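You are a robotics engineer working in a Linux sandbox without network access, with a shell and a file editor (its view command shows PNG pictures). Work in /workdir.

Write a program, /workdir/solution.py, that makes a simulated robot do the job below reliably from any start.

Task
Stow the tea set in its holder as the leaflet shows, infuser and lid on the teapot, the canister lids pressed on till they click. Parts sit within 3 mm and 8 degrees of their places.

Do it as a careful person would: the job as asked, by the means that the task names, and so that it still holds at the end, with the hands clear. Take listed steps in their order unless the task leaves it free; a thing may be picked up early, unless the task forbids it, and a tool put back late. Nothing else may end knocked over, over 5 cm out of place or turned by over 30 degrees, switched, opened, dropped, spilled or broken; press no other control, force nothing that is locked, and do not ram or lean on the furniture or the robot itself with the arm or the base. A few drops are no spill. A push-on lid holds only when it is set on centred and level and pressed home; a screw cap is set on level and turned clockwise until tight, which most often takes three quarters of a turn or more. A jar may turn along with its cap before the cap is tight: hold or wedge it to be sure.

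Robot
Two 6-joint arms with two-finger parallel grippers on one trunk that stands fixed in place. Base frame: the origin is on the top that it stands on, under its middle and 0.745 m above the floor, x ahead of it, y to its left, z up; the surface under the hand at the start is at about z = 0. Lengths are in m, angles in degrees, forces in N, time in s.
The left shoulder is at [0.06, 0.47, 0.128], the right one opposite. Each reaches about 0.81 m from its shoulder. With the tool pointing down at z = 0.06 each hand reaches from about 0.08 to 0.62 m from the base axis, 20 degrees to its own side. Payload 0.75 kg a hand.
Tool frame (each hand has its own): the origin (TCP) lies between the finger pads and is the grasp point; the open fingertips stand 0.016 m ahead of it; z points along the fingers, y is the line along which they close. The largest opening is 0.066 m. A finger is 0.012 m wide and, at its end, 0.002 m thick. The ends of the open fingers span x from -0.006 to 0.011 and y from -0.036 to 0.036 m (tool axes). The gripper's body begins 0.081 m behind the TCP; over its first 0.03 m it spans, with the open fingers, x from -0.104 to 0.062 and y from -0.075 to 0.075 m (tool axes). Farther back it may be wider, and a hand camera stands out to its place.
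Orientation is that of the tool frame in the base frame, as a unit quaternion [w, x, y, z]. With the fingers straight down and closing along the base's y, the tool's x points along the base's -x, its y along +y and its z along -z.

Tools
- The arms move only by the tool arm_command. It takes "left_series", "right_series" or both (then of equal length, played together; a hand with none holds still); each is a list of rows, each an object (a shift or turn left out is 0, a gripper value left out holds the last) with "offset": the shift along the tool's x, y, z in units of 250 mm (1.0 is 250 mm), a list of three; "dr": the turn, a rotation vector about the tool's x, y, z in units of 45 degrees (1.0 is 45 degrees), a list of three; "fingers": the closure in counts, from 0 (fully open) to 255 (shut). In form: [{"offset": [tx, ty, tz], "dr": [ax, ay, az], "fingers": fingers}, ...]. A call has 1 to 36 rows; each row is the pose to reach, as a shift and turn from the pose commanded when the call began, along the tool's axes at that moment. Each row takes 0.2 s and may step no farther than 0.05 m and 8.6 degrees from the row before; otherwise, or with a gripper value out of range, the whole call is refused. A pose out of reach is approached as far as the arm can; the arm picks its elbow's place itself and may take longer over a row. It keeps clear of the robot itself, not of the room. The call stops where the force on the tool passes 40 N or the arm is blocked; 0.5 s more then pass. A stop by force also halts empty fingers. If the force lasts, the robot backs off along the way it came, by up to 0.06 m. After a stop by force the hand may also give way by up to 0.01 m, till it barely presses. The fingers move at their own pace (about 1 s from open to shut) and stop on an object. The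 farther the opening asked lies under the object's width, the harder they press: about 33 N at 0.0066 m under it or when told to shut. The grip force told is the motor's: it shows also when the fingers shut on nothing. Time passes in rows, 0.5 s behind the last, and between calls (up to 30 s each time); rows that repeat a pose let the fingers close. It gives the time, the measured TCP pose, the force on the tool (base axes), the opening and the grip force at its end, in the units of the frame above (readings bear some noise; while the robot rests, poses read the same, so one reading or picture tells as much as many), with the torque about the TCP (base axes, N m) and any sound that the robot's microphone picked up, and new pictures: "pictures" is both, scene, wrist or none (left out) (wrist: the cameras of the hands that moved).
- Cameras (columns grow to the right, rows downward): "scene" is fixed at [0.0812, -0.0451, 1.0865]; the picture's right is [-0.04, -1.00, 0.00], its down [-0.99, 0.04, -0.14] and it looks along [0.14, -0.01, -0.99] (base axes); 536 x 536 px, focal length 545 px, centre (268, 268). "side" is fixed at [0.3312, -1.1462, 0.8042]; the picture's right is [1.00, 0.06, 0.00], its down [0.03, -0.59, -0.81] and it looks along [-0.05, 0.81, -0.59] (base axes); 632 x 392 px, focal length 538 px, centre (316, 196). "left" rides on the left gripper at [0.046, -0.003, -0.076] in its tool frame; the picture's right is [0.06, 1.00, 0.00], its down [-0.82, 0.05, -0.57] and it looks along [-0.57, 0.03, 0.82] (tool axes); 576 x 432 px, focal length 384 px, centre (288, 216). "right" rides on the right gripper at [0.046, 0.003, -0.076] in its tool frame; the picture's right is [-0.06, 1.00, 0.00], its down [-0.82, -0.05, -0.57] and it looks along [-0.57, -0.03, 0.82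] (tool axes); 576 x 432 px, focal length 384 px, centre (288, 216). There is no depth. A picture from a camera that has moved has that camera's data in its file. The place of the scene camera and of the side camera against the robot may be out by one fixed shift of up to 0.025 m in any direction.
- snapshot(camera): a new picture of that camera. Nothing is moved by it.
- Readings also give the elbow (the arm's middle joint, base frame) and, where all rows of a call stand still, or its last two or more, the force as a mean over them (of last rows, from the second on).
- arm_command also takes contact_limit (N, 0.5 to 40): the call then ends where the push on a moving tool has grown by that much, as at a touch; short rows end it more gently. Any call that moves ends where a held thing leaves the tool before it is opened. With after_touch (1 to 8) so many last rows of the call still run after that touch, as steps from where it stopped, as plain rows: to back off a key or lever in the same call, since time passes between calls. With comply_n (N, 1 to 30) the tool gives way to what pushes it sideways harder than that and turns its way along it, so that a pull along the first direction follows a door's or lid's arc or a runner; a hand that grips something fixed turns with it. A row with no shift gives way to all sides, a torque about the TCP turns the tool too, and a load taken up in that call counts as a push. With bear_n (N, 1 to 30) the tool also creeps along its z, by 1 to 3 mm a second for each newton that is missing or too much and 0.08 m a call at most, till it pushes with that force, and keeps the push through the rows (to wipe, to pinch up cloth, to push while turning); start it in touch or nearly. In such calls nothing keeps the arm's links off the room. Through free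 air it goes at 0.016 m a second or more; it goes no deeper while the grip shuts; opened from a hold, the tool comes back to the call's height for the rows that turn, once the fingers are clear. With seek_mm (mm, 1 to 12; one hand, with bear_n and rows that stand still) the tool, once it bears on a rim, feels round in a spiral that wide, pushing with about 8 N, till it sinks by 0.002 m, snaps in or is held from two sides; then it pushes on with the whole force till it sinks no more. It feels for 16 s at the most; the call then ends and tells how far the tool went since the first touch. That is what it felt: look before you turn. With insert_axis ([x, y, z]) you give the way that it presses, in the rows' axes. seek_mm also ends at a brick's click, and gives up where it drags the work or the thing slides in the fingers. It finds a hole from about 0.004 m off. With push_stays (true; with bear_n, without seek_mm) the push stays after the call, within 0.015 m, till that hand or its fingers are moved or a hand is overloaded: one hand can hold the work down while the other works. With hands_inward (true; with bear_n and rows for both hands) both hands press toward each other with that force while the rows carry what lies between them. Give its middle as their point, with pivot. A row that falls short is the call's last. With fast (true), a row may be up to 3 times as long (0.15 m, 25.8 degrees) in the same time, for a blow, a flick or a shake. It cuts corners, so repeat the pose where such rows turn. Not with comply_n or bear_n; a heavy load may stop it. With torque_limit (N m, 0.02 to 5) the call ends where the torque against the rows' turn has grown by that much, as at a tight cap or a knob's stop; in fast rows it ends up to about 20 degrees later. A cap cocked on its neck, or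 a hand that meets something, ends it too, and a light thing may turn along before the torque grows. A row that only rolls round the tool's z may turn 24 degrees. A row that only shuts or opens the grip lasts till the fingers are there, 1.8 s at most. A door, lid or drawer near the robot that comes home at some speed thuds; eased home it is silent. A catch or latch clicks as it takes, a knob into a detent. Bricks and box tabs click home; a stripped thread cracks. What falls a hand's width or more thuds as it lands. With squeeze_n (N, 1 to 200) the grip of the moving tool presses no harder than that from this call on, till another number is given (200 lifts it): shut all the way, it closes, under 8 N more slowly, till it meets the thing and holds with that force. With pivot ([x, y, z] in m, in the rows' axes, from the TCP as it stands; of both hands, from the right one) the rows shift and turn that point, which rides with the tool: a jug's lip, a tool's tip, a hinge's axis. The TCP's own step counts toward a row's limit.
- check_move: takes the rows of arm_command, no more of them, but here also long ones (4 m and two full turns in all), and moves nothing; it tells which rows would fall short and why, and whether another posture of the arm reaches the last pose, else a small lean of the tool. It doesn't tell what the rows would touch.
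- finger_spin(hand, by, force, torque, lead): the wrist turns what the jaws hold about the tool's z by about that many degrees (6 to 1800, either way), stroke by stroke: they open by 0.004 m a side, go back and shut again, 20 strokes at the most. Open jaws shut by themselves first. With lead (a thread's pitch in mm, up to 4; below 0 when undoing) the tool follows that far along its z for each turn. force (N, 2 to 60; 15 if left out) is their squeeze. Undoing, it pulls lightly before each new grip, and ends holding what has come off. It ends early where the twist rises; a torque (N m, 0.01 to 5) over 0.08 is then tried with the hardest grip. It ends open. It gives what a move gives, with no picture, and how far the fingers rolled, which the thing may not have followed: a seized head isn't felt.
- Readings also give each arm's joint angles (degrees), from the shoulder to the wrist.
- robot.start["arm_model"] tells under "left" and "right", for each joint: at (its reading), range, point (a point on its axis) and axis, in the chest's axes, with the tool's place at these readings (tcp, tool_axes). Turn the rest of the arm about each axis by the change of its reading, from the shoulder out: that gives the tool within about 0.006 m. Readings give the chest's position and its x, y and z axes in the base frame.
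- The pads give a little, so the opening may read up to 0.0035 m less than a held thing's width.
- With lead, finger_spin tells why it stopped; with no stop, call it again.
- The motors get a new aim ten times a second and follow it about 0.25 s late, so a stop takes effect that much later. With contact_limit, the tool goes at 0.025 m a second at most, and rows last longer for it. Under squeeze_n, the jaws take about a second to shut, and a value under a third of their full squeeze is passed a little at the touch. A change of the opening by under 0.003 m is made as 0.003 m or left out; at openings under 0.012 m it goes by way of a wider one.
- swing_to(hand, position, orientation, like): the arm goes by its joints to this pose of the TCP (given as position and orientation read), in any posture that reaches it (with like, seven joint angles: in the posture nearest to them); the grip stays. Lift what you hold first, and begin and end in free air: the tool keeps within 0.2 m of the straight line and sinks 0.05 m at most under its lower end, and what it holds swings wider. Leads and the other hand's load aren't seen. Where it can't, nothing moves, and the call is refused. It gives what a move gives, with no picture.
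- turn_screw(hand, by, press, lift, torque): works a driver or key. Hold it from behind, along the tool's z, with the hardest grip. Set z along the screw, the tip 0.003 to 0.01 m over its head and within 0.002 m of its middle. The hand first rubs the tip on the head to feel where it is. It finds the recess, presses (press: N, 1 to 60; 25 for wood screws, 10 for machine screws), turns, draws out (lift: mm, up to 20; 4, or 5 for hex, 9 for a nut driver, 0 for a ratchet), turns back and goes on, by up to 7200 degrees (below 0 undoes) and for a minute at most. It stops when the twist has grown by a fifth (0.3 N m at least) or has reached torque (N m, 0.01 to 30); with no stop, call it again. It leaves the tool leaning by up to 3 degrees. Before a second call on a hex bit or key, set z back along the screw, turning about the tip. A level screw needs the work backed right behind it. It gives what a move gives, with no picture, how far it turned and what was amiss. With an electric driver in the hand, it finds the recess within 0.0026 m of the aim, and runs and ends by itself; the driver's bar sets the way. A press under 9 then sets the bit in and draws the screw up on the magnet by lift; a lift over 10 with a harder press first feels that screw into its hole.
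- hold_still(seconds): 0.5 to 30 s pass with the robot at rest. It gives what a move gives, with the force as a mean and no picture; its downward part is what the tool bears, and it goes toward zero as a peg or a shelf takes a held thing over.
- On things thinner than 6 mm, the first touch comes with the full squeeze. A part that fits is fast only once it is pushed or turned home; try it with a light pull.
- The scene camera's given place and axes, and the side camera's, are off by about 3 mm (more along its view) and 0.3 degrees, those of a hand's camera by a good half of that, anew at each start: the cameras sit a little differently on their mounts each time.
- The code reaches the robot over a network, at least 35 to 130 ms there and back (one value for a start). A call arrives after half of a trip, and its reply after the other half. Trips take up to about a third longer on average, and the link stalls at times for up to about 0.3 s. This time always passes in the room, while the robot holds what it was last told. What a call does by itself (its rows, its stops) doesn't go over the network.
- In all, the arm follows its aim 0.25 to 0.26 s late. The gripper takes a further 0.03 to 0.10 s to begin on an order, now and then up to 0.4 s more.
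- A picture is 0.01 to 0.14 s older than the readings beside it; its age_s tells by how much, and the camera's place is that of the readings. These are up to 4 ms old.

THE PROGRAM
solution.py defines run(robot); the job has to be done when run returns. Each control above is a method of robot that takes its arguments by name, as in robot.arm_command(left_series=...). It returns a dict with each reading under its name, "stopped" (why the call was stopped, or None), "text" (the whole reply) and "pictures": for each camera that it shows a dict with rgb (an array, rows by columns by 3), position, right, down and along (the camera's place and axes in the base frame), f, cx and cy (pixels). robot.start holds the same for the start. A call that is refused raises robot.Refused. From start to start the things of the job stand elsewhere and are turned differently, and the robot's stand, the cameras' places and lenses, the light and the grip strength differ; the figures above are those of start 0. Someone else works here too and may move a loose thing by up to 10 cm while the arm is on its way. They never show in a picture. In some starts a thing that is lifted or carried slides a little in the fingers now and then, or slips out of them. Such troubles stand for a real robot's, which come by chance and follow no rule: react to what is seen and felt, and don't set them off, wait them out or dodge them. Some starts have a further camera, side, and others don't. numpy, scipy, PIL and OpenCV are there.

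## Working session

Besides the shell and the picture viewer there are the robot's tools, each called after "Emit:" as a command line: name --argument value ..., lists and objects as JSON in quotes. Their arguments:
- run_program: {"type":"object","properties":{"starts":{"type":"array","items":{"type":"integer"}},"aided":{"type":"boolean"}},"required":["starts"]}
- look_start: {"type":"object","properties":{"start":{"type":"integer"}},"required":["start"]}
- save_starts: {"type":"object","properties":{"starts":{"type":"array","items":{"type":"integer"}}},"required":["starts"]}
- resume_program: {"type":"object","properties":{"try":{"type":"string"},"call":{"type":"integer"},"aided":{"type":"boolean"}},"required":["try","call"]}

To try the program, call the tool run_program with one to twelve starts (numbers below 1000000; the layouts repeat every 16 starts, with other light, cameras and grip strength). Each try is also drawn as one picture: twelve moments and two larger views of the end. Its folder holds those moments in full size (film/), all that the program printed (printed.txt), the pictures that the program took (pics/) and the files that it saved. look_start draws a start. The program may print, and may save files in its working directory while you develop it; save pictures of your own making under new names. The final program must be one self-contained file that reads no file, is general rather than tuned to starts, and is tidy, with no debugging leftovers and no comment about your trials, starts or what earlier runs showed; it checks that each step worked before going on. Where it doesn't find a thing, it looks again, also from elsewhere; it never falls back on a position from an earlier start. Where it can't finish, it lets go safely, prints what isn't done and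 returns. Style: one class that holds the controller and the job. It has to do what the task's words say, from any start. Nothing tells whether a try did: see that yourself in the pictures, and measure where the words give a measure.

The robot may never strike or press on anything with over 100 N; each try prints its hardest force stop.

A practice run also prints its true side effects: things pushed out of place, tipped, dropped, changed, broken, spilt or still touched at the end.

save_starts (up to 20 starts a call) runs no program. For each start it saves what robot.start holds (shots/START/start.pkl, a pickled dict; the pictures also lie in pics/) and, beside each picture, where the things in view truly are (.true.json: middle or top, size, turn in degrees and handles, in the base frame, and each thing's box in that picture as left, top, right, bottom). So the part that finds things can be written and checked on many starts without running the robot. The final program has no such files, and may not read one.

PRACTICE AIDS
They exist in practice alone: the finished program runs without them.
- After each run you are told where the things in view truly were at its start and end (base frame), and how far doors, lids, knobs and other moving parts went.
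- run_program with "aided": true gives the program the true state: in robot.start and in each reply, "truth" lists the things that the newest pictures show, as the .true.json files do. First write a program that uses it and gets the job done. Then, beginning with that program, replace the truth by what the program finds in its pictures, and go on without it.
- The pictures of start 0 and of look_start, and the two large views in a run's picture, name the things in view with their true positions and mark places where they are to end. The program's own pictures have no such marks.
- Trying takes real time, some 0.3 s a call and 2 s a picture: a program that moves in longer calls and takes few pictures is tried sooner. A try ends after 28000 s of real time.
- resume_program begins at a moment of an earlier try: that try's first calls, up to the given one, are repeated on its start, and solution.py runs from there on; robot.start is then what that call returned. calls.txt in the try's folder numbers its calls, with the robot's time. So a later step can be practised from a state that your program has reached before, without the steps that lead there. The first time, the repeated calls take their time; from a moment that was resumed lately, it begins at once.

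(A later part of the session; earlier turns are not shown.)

```bash
cd /workdir; cat src/g_class.py src/h_handling.py
```

```text
# ------------------------------------------------------------------------------ controller, job

class Setback(Exception):
    """A step did not go as planned; the job looks again and goes on."""


class TeaSetStower:
    """Drives the two arms and does the job."""

    def __init__(self, robot):
        self.robot = robot
        self.arms = {hand: Record(hand=hand, side=np.zeros(6), error=np.zeros(len(ERROR_SPREAD)), sights=[], rests=[],
                                  friction=FRICTION, bias=np.zeros(6), droop=np.ones(6), in_step=False,
                                  opening=FULL_OPENING, held=None, grip=None, parked=False) for hand in HANDS}
        self.things = []
        self.holder = standing(0.36, 0)
        self.leaflet, self.leaflet_half = standing(0.50, 0), 0.35
        self.left_wall = NEAREST_LEFT_WALL
        self.scene_error = np.eye(4)
        self.note(robot.start)
        for arm in self.arms.values():
            arm.aim = arm.read
            arm.mount = inv(arm.read) @ camera_pose(robot.start["pictures"][arm.hand])

    # ---------------------------------------------------------------------------------- moving

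    def note(self, reply):
        for arm in self.arms.values():
            w, x, y, z = reply[f"{arm.hand}_orientation"]
            arm.read = frame(reply[f"{arm.hand}_position"], Rotation.from_quat([x, y, z, w]).as_matrix())
            arm.joints = inverse(arm.hand, arm.read)
            arm.width = reply[f"{arm.hand}_grip_width"]

    @staticmethod
    def tool(arm):
        return true_tool(arm.hand, arm.joints, arm.error)

    def get_in_step(self, arm):
        """Makes the commanded pose known again, as it is not at the start or after a stop."""
        x, y, z, w = Rotation.from_matrix(arm.read[:3, :3]).as_quat()
        aim = arm.read
        try:
            reply = self.robot.swing_to(hand=arm.hand, position=aim[:3, 3].tolist(), orientation=[w, x, y, z])
        except self.robot.Refused:
            return
        self.note(reply)
        arm.aim, arm.in_step = (arm.read, False) if reply["stopped"] else (aim, True)

    def play(self, arm, aims, opening=None, **options):
        """Commands the poses one after the other, in as many rows and calls as that takes."""
        poses = [arm.aim]
        for aim in aims:
            last = poses[-1]
            count = int(max(norm(aim[:3, 3] - last[:3, 3]) / 0.049, norm(vector_of(last[:3, :3].T @ aim[:3, :3])) / (8.5 * DEG))) + 1
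            poses += [between(last, aim, (n + 1) / count) for n in range(count)]
        fingers = {}
        if opening is not None:
            arm.opening = opening
            fingers = {"fingers": int(np.clip(round(255 * (1 - opening / FULL_OPENING)), 0, 255))}
        for first in range(1, len(poses), 36):
            steps = [inv(arm.aim) @ pose for pose in poses[first:first + 36]]
            rows = [{"offset": (step[:3, 3] / 0.25).tolist(), "dr": (vector_of(step[:3, :3]) / (45 * DEG)).tolist(), **fingers}
                    for step in steps]
            reply = self.robot.arm_command(**{f"{arm.hand}_series": rows}, **options)
            self.note(reply)
            arm.aim = poses[first:first + 36][-1]
            if reply["stopped"] or "out of reach" in reply["text"]:
                arm.aim, arm.in_step = arm.read, False
                raise Setback(f"the {arm.hand} arm was stopped: {reply['stopped'] or 'out of reach'}")
        return reply

    def drive(self, arm, path, afresh=False, opening=None):
        """Leads the joints along a path. Each aim runs ahead by the joint's friction and makes up for its sag.

        A short move goes on from the present aim, so that a joint that need not move stays as it is.
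        """
        def lead(joints, side):
            return side * arm.friction - arm.droop * sag(arm.hand, joints)

        offset = -arm.bias if afresh else inverse(arm.hand, arm.aim) - arm.joints - lead(arm.joints, arm.side)
        aims, last, run = [], arm.joints, np.zeros(6)
        for joints in path:
            step = joints - last
            moving = abs(step) > 0.02 * DEG
            run = np.where(moving & (np.sign(step) != arm.side), 0, run) + abs(step) * moving
            arm.side, last = np.where(moving, np.sign(step), arm.side), np.where(moving, joints, last)
            aims.append(forward(arm.hand, joints + lead(joints, arm.side) + offset))
        arm.parked = False
        self.play(arm, aims + aims[-1:], opening)
        if afresh and arm.in_step and not arm.held:
            self.learn_friction(arm, run > 1.5 * DEG)

    @staticmethod
    def learn_friction(arm, moved):
        """Fits each joint's friction, sag and bias to where it has come to rest so far."""
        arm.rests.append(np.c_[arm.joints - inverse(arm.hand, arm.aim), -arm.side * FRICTION, sag(arm.hand, arm.joints),
                               np.full(6, 0.1 * DEG)] * moved[:, None] / (0.15 * DEG))
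        usual, weight = np.array([1, 1, 0]), np.diag([1 / 0.3 ** 2, 1 / 0.3 ** 2, 1])
        friction, arm.droop, bias = np.transpose([
            np.linalg.solve(rest[:, 1:].T @ rest[:, 1:] + weight, rest[:, 1:].T @ rest[:, 0] + weight @ usual)
            for rest in np.swapaxes(arm.rests, 0, 1)])
        arm.friction, arm.bias = friction * FRICTION, bias * 0.1 * DEG

    def glide(self, arm, *poses, stride=0.02, opening=None):
        """A short move in straight lines."""
        ways = [straight(a, b, stride) for a, b in zip((self.tool(arm),) + poses, poses)]
        path = [true_joints(arm.hand, pose, arm.error) for way in ways for pose in way]
        if np.any(path < JOINT_RANGE[:, 0] - 5 * DEG) or np.any(path > JOINT_RANGE[:, 1] + 4 * DEG):
            raise Setback(f"the {arm.hand} arm cannot reach that far")
        self.drive(arm, path, opening=opening)

    def set_fingers(self, arm, opening):
        return self.play(arm, [arm.aim], opening)

    def room(self, *without):
        middle = np.r_[np.mean([arm.error[12:14] for arm in self.arms.values()], 0), 0, 0]
        posts = [posts_of(thing) for thing in self.things
                 if not any(thing is other for other in without + tuple(arm.held for arm in self.arms.values()))]
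        return Record(posts=np.vstack([ROBOT_POSTS + middle] + posts), holder=self.holder, leaflet=self.leaflet,
                      leaflet_half=self.leaflet_half, left_wall=self.left_wall + middle[1])

    def travel(self, arm, goal, opening=None):
        """Takes the hand to a pose in free air by the lowest way that keeps clear of everything."""
        for other in self.arms.values():
            if other is not arm and not other.parked and self.things:
                self.park(other)
        if not arm.in_step:
            self.get_in_step(arm)
        room, start = self.room(), self.tool(arm)
        load = carried(arm.grip, KINDS[arm.held.kind].shape.hull) if arm.held else None
        width = arm.width if opening is None else max(arm.width, opening)

        def room_at(pose):
            joints = true_joints(arm.hand, pose, arm.error)
            margin = np.minimum(joints - JOINT_RANGE[:, 0], JOINT_RANGE[:, 1] - joints).min()
            return -1 if margin < -4 * DEG else hand_clearance(room, arm.hand, pose, joints, width, load)

        wanted = min(0.014, room_at(start) - MM, room_at(goal) - MM)
        lowest = min(start[2, 3], goal[2, 3])
        best = Record(room=-1)
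        for lift, pull in itertools.product((0, 0.02, 0.04, 0.07, 0.1, 0.14, 0.19), (0, 0.05, -0.05, 0.11)):
            up, over = (raised(pose, max(lowest + lift - pose[2, 3], 0)) for pose in (start, goal))
            across = swing(arm.hand, up, over, pull)
            poses = straight(start, up) * int(up[2, 3] > start[2, 3]) + across + straight(over, goal) * int(over[2, 3] > goal[2, 3])
            least = np.inf
            for pose, previous in zip(poses, [start] + poses):
                for probe in (between(previous, pose, 0.5), pose):
                    spare = min(0.014 - wanted, 0.3 * min(apart(probe, start), apart(probe, goal)))
                    least = min(least, room_at(probe) - spare)
                if least <= best.room:
                    break
            if least > best.room:
                best = Record(room=least, poses=poses)
            if least >= wanted:
                break
        if best.room < max(min(wanted, 0) - 0.006, -0.03):
            raise Setback(f"the {arm.hand} arm finds no clear way")
        self.drive(arm, [true_joints(arm.hand, pose, arm.error) for pose in best.poses], afresh=True, opening=opening)

    def park(self, arm):
        inward = -np.sign(SHOULDER[arm.hand][1]) * 6 * DEG
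        arm.parked = True
        try:
            self.travel(arm, frame(SHOULDER[arm.hand] + about_z(inward) @ (0.33, 0, 0.16), pointing_down(inward)))
        except Setback:
            arm.parked = False
            raise
        arm.parked = True

    # ---------------------------------------------------------------------------------- looking

    def look(self, arm):
        """A picture of the hand's camera, with the fingers masked."""
        picture = self.robot.snapshot(camera=arm.hand)["pictures"][arm.hand]
        view = make_view(picture, arm.mount @ frame(rotation=rotation_of(arm.error[18:])))
        view.pose[:3, 3] = arm.mount[:3, 3]
        view.tool = self.tool(arm)
        view.pose = view.tool @ view.pose
        for part in (FINGER_BLADE, FINGER_BASE):
            for points in on_fingers(part, arm.width):
                hide(view, carried(view.tool, points), 4)
        return view

    def hide_things(self, view, *spared):
        for thing in self.things:
            if not any(thing is other for other in spared):
                points = carried(thing.pose, KINDS[thing.kind].shape.hull)
                if np.all((points - view.pose[:3, 3]) @ view.pose[:3, 2] > 0.01):
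                    hide(view, points, 5)

    def see_holder(self, view, spread, reach=5):
        """The holder as it appears from here, or None. The things' own outlines are left out."""
        masked = Record(**{**vars(view), "hidden": view.hidden.copy()})
        self.hide_things(masked)
        filled = [thing.place for thing in self.things if thing.place]
        fit = fit_edges(masked, holder_shape(filled), self.holder, spread, view.tool[:3, 3], reach=reach)
        view.strength = masked.strength
        return fit if fit.support > 0.6 and fit.seen >= 20 else None

    def find_mount(self, arm, picture):
        """Places the camera against the fingers that it sees."""
        view = make_view(picture, arm.mount)
        fit = fit_edges(view, fingers_shape(arm.width), np.eye(4), (3, 3, 3, 0.2, 0.2, 0.2), arm.mount[:3, 3], reach=5)
        if fit.support > 0.6:
            arm.mount = inv(fit.pose) @ arm.mount
        return fit.support > 0.6

    def calibrate(self, arm):
        """Looks at the holder from several sides and fits the arm's errors to what it sees."""
        def misfit(error):
            rows = [error / ERROR_SPREAD]
            for joints, camera in arm.sights:
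                tool, seen = true_tool(arm.hand, joints, error), camera @ inv(arm.mount @ frame(rotation=rotation_of(error[18:])))
                rows += [(tool - seen)[:3, 3] / (0.6 * MM), vector_of(tool[:3, :3] @ seen[:3, :3].T) / (0.12 * DEG)]
            return np.concatenate(rows)

        side = np.sign(SHOULDER[arm.hand][1])
        stands = [(-0.05, 0.07, 0.19, 0, 5), (-0.03, 0.03, 0.15, 45, 15), (-0.06, 0.08, 0.15, -50, -8), (0, -0.02, 0.15, 0, 25),
                  (0.02, 0.09, 0.16, 25, -12), (-0.05, 0.02, 0.14, -35, 18), (-0.04, 0.09, 0.17, 70, 0), (0, 0.05, 0.2, -15, 10),
                  (-0.02, 0.1, 0.22, 0, 0), (-0.07, 0.05, 0.2, 20, 10)]
        for x, y, z, turn, lean in stands:
            target = carried(self.holder, (x, side * y, HOLDER_TOP))
            heading = np.arctan2(*(target - SHOULDER[arm.hand])[1::-1]) + side * turn * DEG
            sight = pointing_down(heading, (lean + 22) * DEG)[:, 2]
            goal = frame(rotation=pointing_down(heading, lean * DEG))
            goal[:3, 3] = target - sight * (z + 0.07 - HOLDER_TOP) / -sight[2] - goal[:3, :3] @ arm.mount[:3, 3]
            joints = true_joints(arm.hand, goal, arm.error)
            if not in_range(joints) or hand_clearance(self.room(), arm.hand, goal, joints, FULL_OPENING) < 0.012:
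                continue
            self.travel(arm, goal)
            view = self.look(arm)
            spread = (14, 14, 6, 2.5, 2.5, 3) if not arm.sights else (6, 6, 4, 1.5, 1.5, 1.5)
            fit = self.see_holder(view, spread, reach=20)
            if fit and fit.seen > 110 and fit.support > 0.7:
                arm.sights.append((arm.joints, self.holder @ inv(fit.pose) @ view.pose))
                arm.error = least_squares(misfit, arm.error, x_scale=ERROR_SPREAD).x
            if len(arm.sights) >= 7:
                break
        if len(arm.sights) < 3:
            raise Setback(f"the {arm.hand} hand's camera does not make out the holder")

    # --------------------------------------------------------------------------------- planning

    def effort(self, arm, room, poses, opening):
        """How awkward the worst of the poses is for the arm; infinite where it cannot take one."""
        postures = [true_joints(arm.hand, pose, arm.error) for pose in poses]
        if not all(map(in_range, postures)):
            return np.inf
        gap = min(hand_clearance(room, arm.hand, pose, joints, opening) for pose, joints in zip(poses, postures))
        _, _, elbow, forearm, pitch, roll = postures[0] / DEG
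        return (np.inf if gap < 1.5 * MM else (max(0.014 - gap, 0) / 0.004) ** 2 + (roll / 100) ** 2 + (forearm / 50) ** 2
                + (max(55 - elbow, 0) / 18) ** 2 + (max(40 - pitch, 0) / 12) ** 2)

    def plan(self, thing, goal, depth, hands=HANDS, start=None, support=()):
        """The easiest grip with which one hand takes the thing from where it is (or `start`) to the goal."""
        kind, room = KINDS[thing.kind], self.room(thing, *support)
        start = thing.pose if start is None else start
        best = Record(effort=np.inf)
        for lean, hand in itertools.product(LEANS, hands):
            arm, effort = self.arms[hand], (lean / 14) ** 2
            if effort >= best.effort:
                continue
            grips = [grip_on(kind, turn * DEG, lean * DEG) for turn in kind.turns or range(0, 360, 15)]
            taking = np.array([self.effort(arm, room, [start @ grip, look_at(kind, start @ grip)], wide(kind)) for grip in grips])
            if effort + taking.min() >= best.effort:
                continue
            leaving = np.array([self.effort(arm, room, [goal @ grip, raised(goal @ grip, depth + HOVER), look_at(kind, goal @ grip)],
                                            loose(kind)) for grip in grips])
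            first, last = (np.argmin(taking + leaving),) * 2 if kind.turns else (taking.argmin(), leaving.argmin())
            effort += taking[first] + leaving[last]
            if effort < best.effort:
                best = Record(effort=effort, arm=arm, grip=grips[first], spin=grips[last] @ inv(grips[first]))
        return best

    # --------------------------------------------------------------------------------- handling

    def see_thing(self, view, thing, guess, spread, pivot=None):
        """The thing's pose as it appears from here, or None."""
        kind = KINDS[thing.kind]
        spread = spread if kind.turns else (*spread[:5], 0)
        fit = fit_edges(view, kind.shape, guess, spread, pivot, reach=5)
        self.trace("thing", view, kind.shape, fit, guess)
        return fit if fit.support > 0.22 and fit.seen >= 25 else None

    def pick(self, arm, thing, grip):
        """Looks at the thing from close by, grips it and lifts it."""
        kind = KINDS[thing.kind]
        self.travel(arm, look_at(kind, thing.pose @ grip), FULL_OPENING)
        fit = self.see_thing(self.look(arm), thing, thing.pose, (7, 7, 2.5, 0.4, 0.4, 5))
        if not fit:
            raise Setback(f"the {thing.kind} is not where it was")
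        thing.pose = fit.pose
        above = frame((0, 0, kind.tip - kind.shape.height - 0.012))
        self.glide(arm, thing.pose @ grip @ above, opening=wide(kind))
        fit = self.see_thing(self.look(arm), thing, thing.pose, (2, 2, 1, 0.4, 0.4, 1))
        if not fit:
            raise Setback(f"the {thing.kind} is no longer under the hand")
        thing.pose = fit.pose
        self.steer(arm, thing.pose @ grip @ above, PAD, 1.5 * MM)
        self.glide(arm, thing.pose @ grip, stride=0.012)
        self.steer(arm, thing.pose @ grip, PAD, 1.5 * MM)
        self.set_fingers(arm, 0)
        self.trace("gripped", arm, thing, grip)
        if abs(arm.width - kind.width) > 0.006:
            self.set_fingers(arm, wide(kind))
            self.glide(arm, look_at(kind, self.tool(arm)))
            raise Setback(f"the fingers missed the {thing.kind}")
        arm.held, arm.grip, thing.place = thing, inv(self.tool(arm)) @ thing.pose, None
        arm.grip[1, 3] -= carried(arm.grip, (0, 0, kind.tip))[1]
        self.glide(arm, raised(self.tool(arm), 0.025))

    def steer(self, arm, goal, point, tolerance):
        """Brings a point of the tool to where the goal has it.

        The big joints stick and slip by more than a pocket allows, so the wrist makes the last small change.
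        """
        def miss(joints):
            pose = true_tool(arm.hand, joints, arm.error)
            return np.r_[carried(pose, point) - carried(goal, point), vector_of(pose[:3, :3] @ goal[:3, :3].T)]

        weights = 1 / np.array([0.05 * MM, 0.05 * MM, 2 * MM, 3 * DEG, 3 * DEG, 0.3 * DEG])
        for _ in range(4):
            now = miss(arm.joints)
            self.trace("steer", now)
            if norm(now[:2]) < tolerance and abs(now[2]) < 1.5 * MM and norm(now[3:5]) < 1.5 * DEG and abs(now[5]) < DEG:
                return True
            turns = np.c_[np.zeros((3, 3)), np.eye(3)]
            slope = np.transpose([miss(arm.joints + 1e-5 * turn) - now for turn in turns]) / 1e-5
            change = np.linalg.lstsq(slope * weights[:, None], -now * weights, rcond=None)[0]
            if abs(now[5]) < 0.6 * DEG and abs(change[2]) < 0.6 * DEG:
                change = np.r_[np.linalg.lstsq(slope[:, :2] * weights[:, None], -now * weights, rcond=None)[0], 0]
            then = miss(arm.joints + change @ turns)
            if abs(then[2]) < 1.5 * MM and norm(then[3:5]) < 1.3 * DEG:
                self.drive(arm, [arm.joints + change @ turns])
            else:
                self.glide(arm, goal)
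        return False

    def see_held(self, arm, view):
        """Measures how the thing sits in the fingers."""
        thing = arm.held
        fit = self.see_thing(view, thing, view.tool @ arm.grip, (2, 2, 2, 3, 3, 2), carried(view.tool, PAD))
        if not fit:
            raise Setback(f"the {thing.kind} does not sit in the fingers as it did")
        thing.pose, arm.grip = fit.pose, inv(view.tool) @ fit.pose

    def seat_of(self, name):
        spot = PLACES[name]
        return (self.thing_at(spot.on).pose if spot.on else self.holder) @ spot.pose

    def thing_at(self, name):
        return next((thing for thing in self.things if thing.place == name), None)

    def insert(self, arm, name, spin):
        """Lines the held thing up over its place and lowers it in. Gives the seat as this arm sees it."""
        depth, seat = PLACES[name].depth, self.seat_of(name) @ spin
        self.travel(arm, raised(seat, depth + HOVER) @ inv(arm.grip))
        for attempt in range(4):
            for height, tolerance in ((0.004, 1.0 * MM), (0.003, 0.35 * MM)):
                view = self.look(arm)
                self.see_held(arm, view)
                fit = self.see_holder(view, (2.5, 2.5, 1.5, 0.25, 0.25, 0.4))
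                self.trace("holder", view, fit, name)
                if not fit:
                    raise Setback("the holder is not where it was")
                here = fit.pose @ inv(self.holder) @ seat
                goal = raised(here, depth + height) @ inv(arm.grip)
                if height > 0.0035:
                    self.glide(arm, goal, stride=0.01)
                else:
                    self.steer(arm, goal, arm.grip[:3, 3], tolerance)
            for level in (max(depth - 0.007, -0.001), -0.0015):
                self.lower(arm, here, level)
                gap = (inv(here) @ self.tool(arm) @ arm.grip)[2, 3]
                self.trace("lowered", arm, here, level)
                if gap > level + 0.004:
                    break
            else:
                return here
            self.glide(arm, raised(self.tool(arm), depth + HOVER - gap))
        raise Setback(f"the {arm.held.kind} does not go into its place")

    def lower(self, arm, seat, level):
        """Lowers the held thing straight down till its foot is at that level above the seat."""
        tool = self.tool(arm)
        self.glide(arm, raised(tool, level - (inv(seat) @ tool @ arm.grip)[2, 3]), stride=0.005)

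    def release(self, arm):
        thing, kind = arm.held, KINDS[arm.held.kind]
        thing.pose, arm.held = self.tool(arm) @ arm.grip, None
        self.set_fingers(arm, loose(kind))
        tool = self.tool(arm)
        self.glide(arm, tool @ frame((0, 0, kind.tip - kind.shape.height - 0.008)), stride=0.012)
        self.glide(arm, look_at(kind, tool), opening=FULL_OPENING)

    def trace(self, *what):
        pass
```

```bash
cd /workdir; cat dev/devcls.py dev/x_show.py dev/core.py dev/refine.py dev/show.py dev/geo.py dev/build.py; cat runs/009_start13/dbg.txt | cut -c1-200 | tail -120
```

```text
import pickle, time, traceback, os
from PIL import Image
np.set_printoptions(linewidth=200, suppress=True, precision=2)
def say(*a):
    with open('dbg.txt', 'a') as f: print(*a, file=f)
def d6(T, point=(0,0,0)): return np.r_[(carried(T, point) - point) * 1e3, vector_of(T[:3, :3]) / DEG].round(2)
class Spy:
    def __init__(s, robot): s.r = robot; s.start = robot.start; s.Refused = robot.Refused; s.log = [('start', {}, robot.start)]; s.truth = robot.start.get('truth'); s.t = 0; s.n = 0
    def __getattr__(s, name):
        def call(**kw):
            r = getattr(s.r, name)(**kw); s.n += 1; s.t = r.get('time', s.t)
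            s.log.append((name, kw, {k: v for k, v in r.items() if k != 'pictures'}))
            if r.get('truth') is not None: s.truth = r['truth']
            s.last = r
            extra = [l for l in r['text'].split('\n') if not l.startswith(('time', 'left_', 'right_', 'chest', 'left joints allow', 'right joints allow', 'stops so far')) and l.strip()]
            if name != 'snapshot' and extra: say('   #', s.n, name, ' | '.join(extra)[:400])
            return r
        return call
def draw(view,shape,pose,im=None,col=(255,0,0)):
    if im is None:
        im=np.clip((view.rgb/255.)**0.7*290,0,255).astype(np.uint8).copy(); im[(view.hidden>0)&(np.indices(view.hidden.shape).sum(0)%7==0)]=(120,0,120)
    px,n,_=outline_in(view,shape,pose,pose[:3,3]); s=in_sight(view,px)
    for p,ok in zip(px,s):
        if ok: cv2.circle(im,tuple(np.round((p-0.5)*16).astype(int)),14,col,-1,cv2.LINE_AA,4)
    return im
NAMES = {'clay teapot': 'teapot', 'tea infuser': 'infuser', 'tea pitcher': 'pitcher', 'black tea canister': 'black canister', 'gold tea canister': 'gold canister', 'pair of tea tongs': 'tongs'}
class Dev(TeaSetStower):
    def __init__(s, robot):
        s.views = {}; super().__init__(Spy(robot)); os.makedirs('dv', exist_ok=True)
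    def look(s, arm):
        v = super().look(arm); v.n = s.robot.n; v.hand = arm.hand; v.width = arm.width; v.raw = s.robot.last['pictures'][arm.hand]['rgb']; v.im = None
        s.views[v.n] = dict(pose=v.pose, tool=v.tool, width=v.width, rgb=v.raw, hand=arm.hand, held=arm.held and arm.held.kind, grip=arm.grip, holder=s.holder, truth=s.robot.truth, things=[(t.kind,t.pose,t.place) for t in s.things])
        return v
    def keep(s, v): Image.fromarray(v.im).save(f'dv/{v.n:04d}.jpg', quality=88)
    def trace(s, what, *a):
        pre = f'{s.robot.n:4d} {s.robot.t:6.1f}'
        if what == 'thing':
            v, shape, fit, guess = a; v.im = draw(v, shape, fit.pose, v.im); s.keep(v)
            say(pre, 'thing sup %.2f n %d' % (fit.support, fit.seen), d6(inv(guess) @ fit.pose), 'tilt %.1f' % (tilt_of(fit.pose) / DEG))
        elif what == 'holder':
            v, fit, name = a
            if fit:
                m = Record(**{**vars(v), 'hidden': v.hidden.copy()}); s.hide_things(m)
                v.im = draw(m, holder_shape([t.place for t in s.things if t.place]), fit.pose, v.im, (0, 255, 0)); s.keep(v)
                say(pre, 'holder sup %.2f n %d' % (fit.support, fit.seen), d6(inv(s.holder) @ fit.pose, carried(inv(s.holder), s.seat_of(name)[:3, 3])), 'doubt', fit.doubt[:3] * 1e3)
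            else: say(pre, 'holder None')
        elif what == 'steer': say(pre, 'steer', np.r_[a[0][:3] * 1e3, a[0][3:] / DEG])
        elif what == 'gripped':
            arm, thing, grip = a; say(pre, 'gripped', thing.kind, 'w %.1f' % (arm.width * 1e3), d6(inv(thing.pose @ grip) @ s.tool(arm)))
        elif what == 'lowered':
            arm, here, level = a; say(pre, 'lowered to %.1f' % (level * 1e3), d6(inv(here) @ s.tool(arm) @ arm.grip), 'F', s.robot.last[arm.hand + '_force'], 'w %.1f' % (arm.width * 1e3))
        else: say(pre, what, *a)
    def from_truth(s):
        s.things = []
        for t in s.robot.truth:
            if 'holder' in t['name']: s.holder = standing(*t['centre'][:2], 0, (t['yaw'] + 90) * DEG); continue
            k = NAMES.get(t['name'], t['name']); pose = standing(*t['centre'][:2], 0, t['yaw'] * DEG if KINDS[k].turns else 0)
            s.things.append(Record(kind=k, pose=pose, place=None))
        s.leaflet, s.leaflet_half = standing(0.51, s.holder[1, 3]), 0.25
        s.left_wall = max(NEAREST_LEFT_WALL, max(t.pose[1, 3] for t in s.things) + 0.135)
    def save(s):
        pickle.dump(s.robot.log, open('log.pkl', 'wb')); pickle.dump(s.views, open('views.pkl', 'wb'))

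def run(robot):
    s = Dev(robot)
    try:
        for arm in s.arms.values(): say('mount', s.find_mount(arm, robot.start['pictures'][arm.hand]))
        for arm in s.arms.values(): s.park(arm)
        s.robot.snapshot(camera='scene'); s.from_truth()
        s.things += [Record(kind='gold lid', pose=standing(0.372, -0.305), place=None), Record(kind='black lid', pose=standing(0.437, -0.325), place=None)][:0]
        for arm in s.arms.values():
            s.calibrate(arm); say(arm.hand, len(arm.sights), arm.error[:12] / DEG, arm.error[12:15] * 1e3, arm.error[15:] / DEG, 'fr', arm.friction / DEG, arm.droop, arm.bias / DEG)
        todo = ['teapot', 'infuser', 'teapot lid', 'pitcher', 'gold canister', 'aroma cup 0', 'tasting cup 0', 'tongs']; tries = 0
        while todo:
            name = todo.pop(0)
            if PLACES[name].on and not s.thing_at(PLACES[name].on): continue
            kind = PLACES[name].kind; say('=====', name)
            thing = max([t for t in s.things if t.kind == kind and not t.place], key=lambda t: t.pose[1, 3])
            t0 = time.process_time()
            support = [s.thing_at(PLACES[name].on)] if PLACES[name].on else []
            plan = s.plan(thing, s.seat_of(name), PLACES[name].depth, support=support)
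            say('plan', plan.effort, time.process_time() - t0)
            if not np.isfinite(plan.effort): continue
            arm = plan.arm; say(arm.hand, 'lean', np.arccos(-plan.grip[2, 2]) / DEG)
            try:
                s.pick(arm, thing, plan.grip)
                # show it to the other hand
                other = s.arms['left' if arm.hand == 'right' else 'right']; sg = 1 if arm.hand == 'left' else -1
                P = standing(0.26, sg * 0.13, 0.23, 0); P = P @ frame(rotation=about_z(-sg * 125 * DEG - heading_of(P @ inv(arm.grip))))
                s.travel(arm, P @ inv(arm.grip)); s.see_held(arm, s.look(arm)); arm.parked = True
                for el, lean in ((0.0, 45), (14, 48)):
                    R = pointing_down(sg * 65 * DEG, lean * DEG); C = frame(rotation=R) @ other.mount
                    c = P[:3, 3] + [0, 0, 0.02] - 0.19 * pointing_down(sg * 65 * DEG, (90 + el) * DEG)[:, 2]
                    G = frame(c - C[:3, 3], R); say('show', true_joints(other.hand, G, other.error) / DEG)
                    s.travel(other, G); v = s.look(other); s.views[v.n]['shown'] = (kind, s.tool(arm) @ arm.grip, s.tool(arm))
                s.park(other)
                here = s.insert(arm, name, plan.spin)
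                s.release(arm); thing.place = name
                v = s.look(arm); fit = s.see_thing(v, thing, thing.pose, (2, 2, 3, 3, 3, 3)); h = s.see_holder(v, (2.5, 2.5, 1.5, 0.25, 0.25, 0.4)); s.trace('holder', v, h, name)
                thing.pose = s.holder @ inv(h.pose) @ fit.pose
                say('seated', d6(inv(s.seat_of(name)) @ thing.pose), [t for t in s.robot.truth if norm(t['centre'][:2] - thing.pose[:2, 3]) < 0.02])
            except Setback as e:
                say('SETBACK', e)
                if arm.held: raise
                tries += 1
                if tries < 4: todo.insert(0, name)
                t = min([t for t in s.robot.truth if NAMES.get(t['name'], t['name']) == kind], key=lambda t: norm(t['centre'][:2] - thing.pose[:2, 3]))
                thing.pose = standing(*t['centre'][:2], 0, t['yaw'] * DEG if KINDS[kind].turns else 0)
    except Exception: say(traceback.format_exc()); print(traceback.format_exc())
    finally: s.save()
import glob
exec(compile("".join(open(f).read() for f in sorted(glob.glob("/workdir/src/[a-y]_*.py"))),"solution","exec"))
def draw(view,shape,pose,scale=2,im=None,col=(255,0,0),gamma=0.6):
    if im is None: im=cv2.resize(np.clip((view.rgb/255.)**gamma*280,0,255).astype(np.uint8),None,fx=scale,fy=scale,interpolation=cv2.INTER_CUBIC)
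    px,n,_=outline_in(view,shape,pose,pose[:3,3]); s=in_sight(view,px)
    for p,ok in zip(px,s):
        if np.all(abs(p)<3000): cv2.circle(im,tuple(np.round((p*scale-0.5)*16).astype(int)),16,col if ok else (90,90,255),-1,cv2.LINE_AA,4)
    return im
def crop(view,pose,im,scale,half,h=0.02):
    c=project(view,carried(pose,[0,0,h]))*scale; x,y=int(c[0]),int(c[1]); P=cv2.copyMakeBorder(im,half,half,half,half,cv2.BORDER_CONSTANT)
    x=np.clip(x,0,im.shape[1]);y=np.clip(y,0,im.shape[0]); return P[y:y+2*half,x:x+2*half]
from core import *
import pickle
np.set_printoptions(linewidth=200,suppress=True,precision=2)
def tool_of(r,h): q=r[h+'_orientation']; return frame(r[h+'_position'],Rotation.from_quat([*q[1:],q[0]]).as_matrix())
def refine(x,sig,pix,views,reaches=(8,6,4,3,3,2,2),rising=False):
    """pix(x,k,ctx)->(pixels,normals,ctx) ; fixed point count for given ctx"""
    x=np.array(x,float); x0=x.copy(); sig=np.array(sig,float)
    for reach in reaches:
        A=[];b=[];w=[]
        for k,v in enumerate(views):
            p,n,ctx=pix(x,k,None); s=in_sight(v,p)
            if s.sum()<3: continue
            off,cl=nearest_edges(v,p[s],n[s],reach,rising)
            J=np.zeros((s.sum(),len(x)))
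            for j in range(len(x)):
                if ctx is not None and 'used' in ctx and j not in ctx['used']: continue
                d=np.zeros(len(x)); d[j]=1e-3*sig[j]; J[:,j]=((pix(x+d,k,ctx)[0]-p)[s]*n[s]).sum(1)/1e-3
            A.append(J);b.append(off);w.append(cl)
        A=np.vstack(A);b=np.concatenate(b);w=np.concatenate(w); st=np.zeros(len(x))
        for sc in (.6,.4,.3):
            W=w/(1+((b-A@st)/(sc*reach))**2)**2
            st=np.linalg.solve((A.T*W)@A*0.5+np.eye(len(x)),0.5*(A.T*W)@b-(x-x0)/sig)
        x=x+st*sig
    r=b-A@st
    print('support',np.mean(w*(abs(r)<1)).round(2),'rms',np.sqrt((W*r*r).sum()/W.sum()).round(2))
    return x
import sys,pickle,numpy as np,cv2
from PIL import Image
def mont(ims,cols,path,scale=1,labels=None):
    ims=[cv2.resize(np.ascontiguousarray(i),None,fx=scale,fy=scale,interpolation=cv2.INTER_CUBIC if scale>1 else cv2.INTER_AREA) for i in ims]
    H=max(i.shape[0] for i in ims);W=max(i.shape[1] for i in ims)
    rows=(len(ims)+cols-1)//cols
    out=np.zeros((rows*H,cols*W,3),np.uint8)
    for k,i in enumerate(ims):
        if labels: cv2.putText(i,str(labels[k]),(5,20),0,0.6,(255,255,0),2)
        out[k//cols*H:k//cols*H+i.shape[0],k%cols*W:k%cols*W+i.shape[1]]=i
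    Image.fromarray(out).save(path)
import numpy as np, cv2, json, pickle, glob
from scipy.spatial.transform import Rotation as Rot
def camRT(p):
    R=np.array([p['right'],p['down'],p['along']],float).T
    U,_,V=np.linalg.svd(R); return U@V, np.array(p['position'],float)
def proj(p,P,RT=None):
    R,t=RT if RT is not None else camRT(p)
    q=(np.asarray(P,float)-t)@R
    return np.stack([p['cx']+p['f']*q[...,0]/q[...,2],p['cy']+p['f']*q[...,1]/q[...,2]],-1)
def rectify(p,origin,yaw,z,ext=(0.15,0.2),res=0.0005,RT=None):
    # rows: -x , cols: -y
    xs=np.arange(ext[0],-ext[0],-res); ys=np.arange(ext[1],-ext[1],-res)
    Xg,Yg=np.meshgrid(xs,ys,indexing='ij'); c,s=np.cos(np.radians(yaw)),np.sin(np.radians(yaw))
    P=np.stack([origin[0]+c*Xg-s*Yg,origin[1]+s*Xg+c*Yg,0*Xg+z],-1)
    uv=proj(p,P,RT).astype(np.float32)-0.5
    return cv2.remap(p['rgb'],uv[...,0],uv[...,1],cv2.INTER_CUBIC)
def truth(s):
    T={}
    for f in glob.glob(f'/workdir/shots/{s}/pics/*.true.json'):
        for t in json.load(open(f))['things']: T[(t['name'],tuple(t['centre']))]=t
    return list(T.values())
def start(s): return pickle.load(open(f'/workdir/shots/{s}/start.pkl','rb'))
import sys,glob
parts=[open(f).read() for f in sorted(glob.glob('/workdir/src/[a-y]_*.py'))]
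extra=[open(f'/workdir/dev/{n}.py').read() for n in sys.argv[1:]]
open('/workdir/solution.py','w').write(''.join(parts)+('\n'.join(extra) if extra else open('/workdir/src/z_run.py').read()))
mount True
mount True
left 7 [ 0.16 -0.1   0.41 -2.35  0.94 -4.08  0.03  0.01 -0.    0.21 -0.01  0.01] [ 9.64  4.9  -0.  ] [-0.22 -0.07  0.04  0.13 -0.03 -0.02] fr [0.26 0.68 0.52 0.18 0.1  0.42] [1.   0.9  1.14 1.   1.06 
right 7 [-0.77  0.53 -0.1   1.16 -0.59 -0.43  0.08  0.03 -0.01  0.29 -0.02 -0.  ] [-5.9   1.67 -0.46] [ 0.09 -0.5  -0.17  0.13 -0.02 -0.1 ] fr [0.23 0.61 0.51 0.3  0.12 0.41] [1.   0.89 1.13 1.   0.9 
===== teapot
plan 2.310642623677276 0.09089191999999979
left lean 9.999999999999975
  37   72.8 thing sup 0.44 n 160 [-1.34  3.52 -1.17 -0.07  0.01 -0.15] tilt 0.1
  39   75.4 thing sup 0.07 n 121 [ 0.23 -0.86 -0.04  0.01  0.01 -0.07] tilt 0.1
SETBACK the teapot is no longer under the hand
===== teapot
plan 2.1710730028267813 0.09073834000000014
left lean 9.999999999999975
  41   77.8 thing sup 0.52 n 160 [-2.12  3.71 -1.91 -0.01  0.02 -1.45] tilt 0.0
  43   80.3 thing sup 0.46 n 121 [ 0.18  0.25  0.17  0.01  0.03 -0.5 ] tilt 0.0
  43   80.3 steer [-1.53  0.85 -0.56  0.12  0.36  0.35]
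  44   81.6 steer [-0.98 -0.31 -2.01 -0.2   0.27  0.53]
  45   82.9 steer [ 1.34 -0.54  0.99  0.22 -0.46 -0.08]
  46   85.2 steer [-1.05 -0.1  -0.25 -0.38 -0.08  0.31]
  47   86.7 gripped teapot w 59.2 [1.01 0.71 0.55 0.26 0.13 0.08]
  50   94.9 thing sup 0.49 n 139 [-0.01 -0.06  0.01 -0.13 -0.21  1.46] tilt 0.2
show [ 74.82   6.5   92.47 -11.18  37.2   15.24]
show [ 74.89   8.57  99.31 -16.29  25.64  20.68]
  57  113.5 thing sup 0.48 n 140 [-0.4  -0.12  0.2  -0.28  0.52 -0.22] tilt 0.9
  57  113.5 holder sup 0.97 n 55 [-0.07 -0.29 -0.15 -0.03  0.02  0.03] doubt [0.31 0.32 0.32]
  59  115.6 thing sup 0.47 n 140 [-0.04 -0.63 -0.01 -1.14  0.17  0.69] tilt 1.6
  59  115.6 holder sup 0.89 n 72 [ 0.22 -0.4  -0.28 -0.07  0.02 -0.01] doubt [0.23 0.22 0.24]
  59  115.6 steer [-2.3   1.29 -3.91  0.63  1.45  0.48]
  60  117.0 steer [ 0.33  0.83 -0.75  0.05 -0.1   0.16]
  61  118.1 steer [-0.54 -1.14 -0.39 -0.57 -0.13  0.25]
  62  119.2 steer [-0.34  0.78 -0.36 -0.05 -0.15  0.18]
  64  122.1 lowered to 13.0 [ 0.29  0.03 15.56  0.38 -0.43  0.27] F [0.0, 1.2, -1.1] w 59.2
  65  124.3 lowered to -1.5 [ 1.11  0.8   1.92  0.76 -0.61  0.3 ] F [0.9, 1.7, 6.0] w 59.2
  69  129.8 thing sup 0.45 n 160 [ 0.82 -0.12  0.9  -2.08 -1.21 -0.85] tilt 2.3
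  69  129.8 holder sup 0.99 n 140 [ 0.08 -0.8  -0.07 -0.1   0.    0.02] doubt [0.49 0.43 0.33]
seated [ 1.52  0.8   2.61 -1.33 -1.79 -0.6 ] [{'name': 'clay teapot', 'centre': [0.438, 0.05, 0.035], 'size': [0.107, 0.06, 0.045], 'yaw': -95.0, 'tilt': 0, 'foot_top_z': [0.012, 0.057]}]
===== infuser
plan 0.40817910445010647 0.06340606900000001
left lean 0.0
  71  134.2 thing sup 0.81 n 114 [ 2.44 -0.3   1.35 -0.03  0.   -0.  ] tilt 0.0
  73  136.3 thing sup 0.82 n 116 [ 0.02 -0.2  -0.36  0.    0.01  0.  ] tilt 0.0
  73  136.3 steer [-0.71  0.16 -0.88  0.03  0.3   0.23]
  74  138.4 steer [ 0.5   0.84 -0.2   0.33 -0.18 -0.48]
  75  139.7 gripped infuser w 39.6 [ 0.2   0.67  0.8  -0.38  0.01  0.62]
  78  145.9 thing sup 0.90 n 103 [ 0.37  0.04 -0.26  0.33 -0.35 -0.  ] tilt 0.6
show [ 74.82   6.5   92.47 -11.18  37.2   15.24]
show [ 74.89   8.57  99.31 -16.29  25.64  20.68]
  85  161.8 thing sup 0.87 n 103 [-0.42 -0.14  0.07 -0.28  0.6  -0.  ] tilt 2.9
  85  161.8 holder sup 0.99 n 58 [-0.17 -0.11 -0.34 -0.02  0.01 -0.04] doubt [0.45 0.52 0.34]
  87  163.9 thing sup 0.87 n 103 [ 0.21 -0.06 -0.11 -0.1  -0.25  0.  ] tilt 1.9
  87  163.9 holder sup 0.99 n 52 [ 0.06 -0.25 -0.3  -0.01 -0.01 -0.07] doubt [0.38 0.44 0.29]
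  87  163.9 steer [ 0.73  1.07 -3.71  0.27 -0.27 -0.34]
  88  165.4 steer [ 0.94 -1.78  4.73 -0.79  0.14  0.36]
  89  166.7 steer [-0.57  1.23 -5.97  0.36 -0.05  0.04]
  90  167.9 steer [ 0.61 -0.23  6.    0.02 -0.3  -0.42]
  92  171.1 lowered to 23.0 [-1.35 -1.13 23.47  0.09  0.29  0.57] F [2.7, -3.7, -0.4] w 39.6
  93  173.5 lowered to -1.5 [ 0.09 -1.07  3.26 -0.34  0.05  0.38] F [1.0, -1.8, 9.9] w 39.6
  95  175.6 thing sup 0.85 n 103 [ 0.26 -0.2  -0.09 -0.23 -0.33 -0.  ] tilt 2.7
  95  175.6 holder sup 0.99 n 55 [ 0.05 -0.36 -0.54 -0.03  0.   -0.08] doubt [0.44 0.52 0.35]
  97  177.7 thing sup 0.86 n 103 [ 0.14  0.11  0.01  0.17 -0.22 -0.  ] tilt 1.6
  97  177.7 holder sup 0.99 n 52 [-0.14 -0.13 -0.4  -0.01 -0.   -0.06] doubt [0.38 0.43 0.28]
  97  177.7 steer [-0.84  2.31 -2.87  0.9  -0.11 -0.26]
  98  179.2 steer [ 0.58 -2.17  6.47 -0.73 -0.24  0.09]
  99  180.5 steer [-0.01  0.93 -2.81  0.36  0.09  0.1 ]
 100  181.7 steer [ 0.42 -1.52  4.87 -0.35 -0.16 -0.4 ]
 102  184.2 lowered to 23.0 [-0.98  0.91 24.83  0.38  0.23  0.64] F [2.5, -3.7, 0.5] w 39.6
 103  186.9 lowered to -1.5 [-0.05  2.08  3.23  0.2   0.04  0.36] F [-1.7, -0.7, 6.4] w 39.6
 105  188.9 thing sup 0.86 n 103 [-0.02 -0.31 -0.07 -0.48  0.05 -0.  ] tilt 2.6
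 105  188.9 holder sup 0.99 n 56 [-0.23 -0.29 -0.08 -0.04  0.   -0.06] doubt [0.45 0.52 0.35]
 107  191.1 thing sup 0.85 n 103 [-0.27  0.16  0.24  0.19  0.26 -0.  ] tilt 2.3
 107  191.1 holder sup 0.99 n 51 [ 0.27 -0.36 -0.37 -0.01 -0.01 -0.09] doubt [0.38 0.43 0.29]
 107  191.1 steer [-1.07  0.61 -3.96  0.47  0.42 -0.26]
 108  192.5 steer [-0.66  0.72 -1.72  0.26  0.15  0.38]
 109  193.8 steer [ 0.73 -2.12  6.4  -0.56 -0.42 -0.05]
 110  195.1 steer [-1.63  2.46 -7.74  0.64  0.59 -0.47]
 112  198.6 lowered to 23.0 [-0.67 -0.19 16.33 -0.2  -0.08  0.03] F [4.4, -4.8, -0.1] w 38.5
 113  200.9 lowered to -1.5 [ 0.61 -0.09  3.36 -0.2  -0.55 -0.08] F [0.8, -0.4, 8.1] w 38.5
 115  203.0 thing sup 0.89 n 102 [ 0.15  0.07 -0.16  0.43  0.3   0.  ] tilt 2.1
 115  203.0 holder sup 0.99 n 56 [-0.05 -0.29 -0.2  -0.04  0.   -0.08] doubt [0.45 0.54 0.36]
 117  205.0 thing sup 0.83 n 103 [ 0.22  0.05 -0.03  0.06 -0.29  0.  ] tilt 2.3
 117  205.0 holder sup 0.99 n 51 [-0.39 -0.21 -0.24 -0.01 -0.   -0.04] doubt [0.38 0.43 0.3 ]
 117  205.0 steer [-1.25  1.23 -3.91  0.19  0.29  0.12]
 118  206.5 steer [ 3.28 -1.41  1.16 -0.24 -0.53 -0.05]
 119  207.6 steer [-2.91 -0.53 -1.22  0.19  0.65 -0.29]
 120  208.7 steer [ 0.44  1.35 -0.8   0.64 -0.13 -0.28]
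 122  211.8 lowered to 23.0 [-2.11 -0.2  17.72  0.24  0.18 -0.39] F [2.5, -4.5, 0.3] w 38.5
 123  214.1 lowered to -1.5 [-1.56 -0.16  3.   -0.04  0.01 -0.26] F [1.8, -1.9, 8.1] w 38.5
SETBACK the infuser does not go into its place
Traceback (most recent call last):
  File "solution.py", line 1109, in run
    here = s.insert(arm, name, plan.spin)
  File "solution.py", line 994, in insert
    raise Setback(f"the {arm.held.kind} does not go into its place")
<run_path>.Setback: the infuser does not go into its place
```

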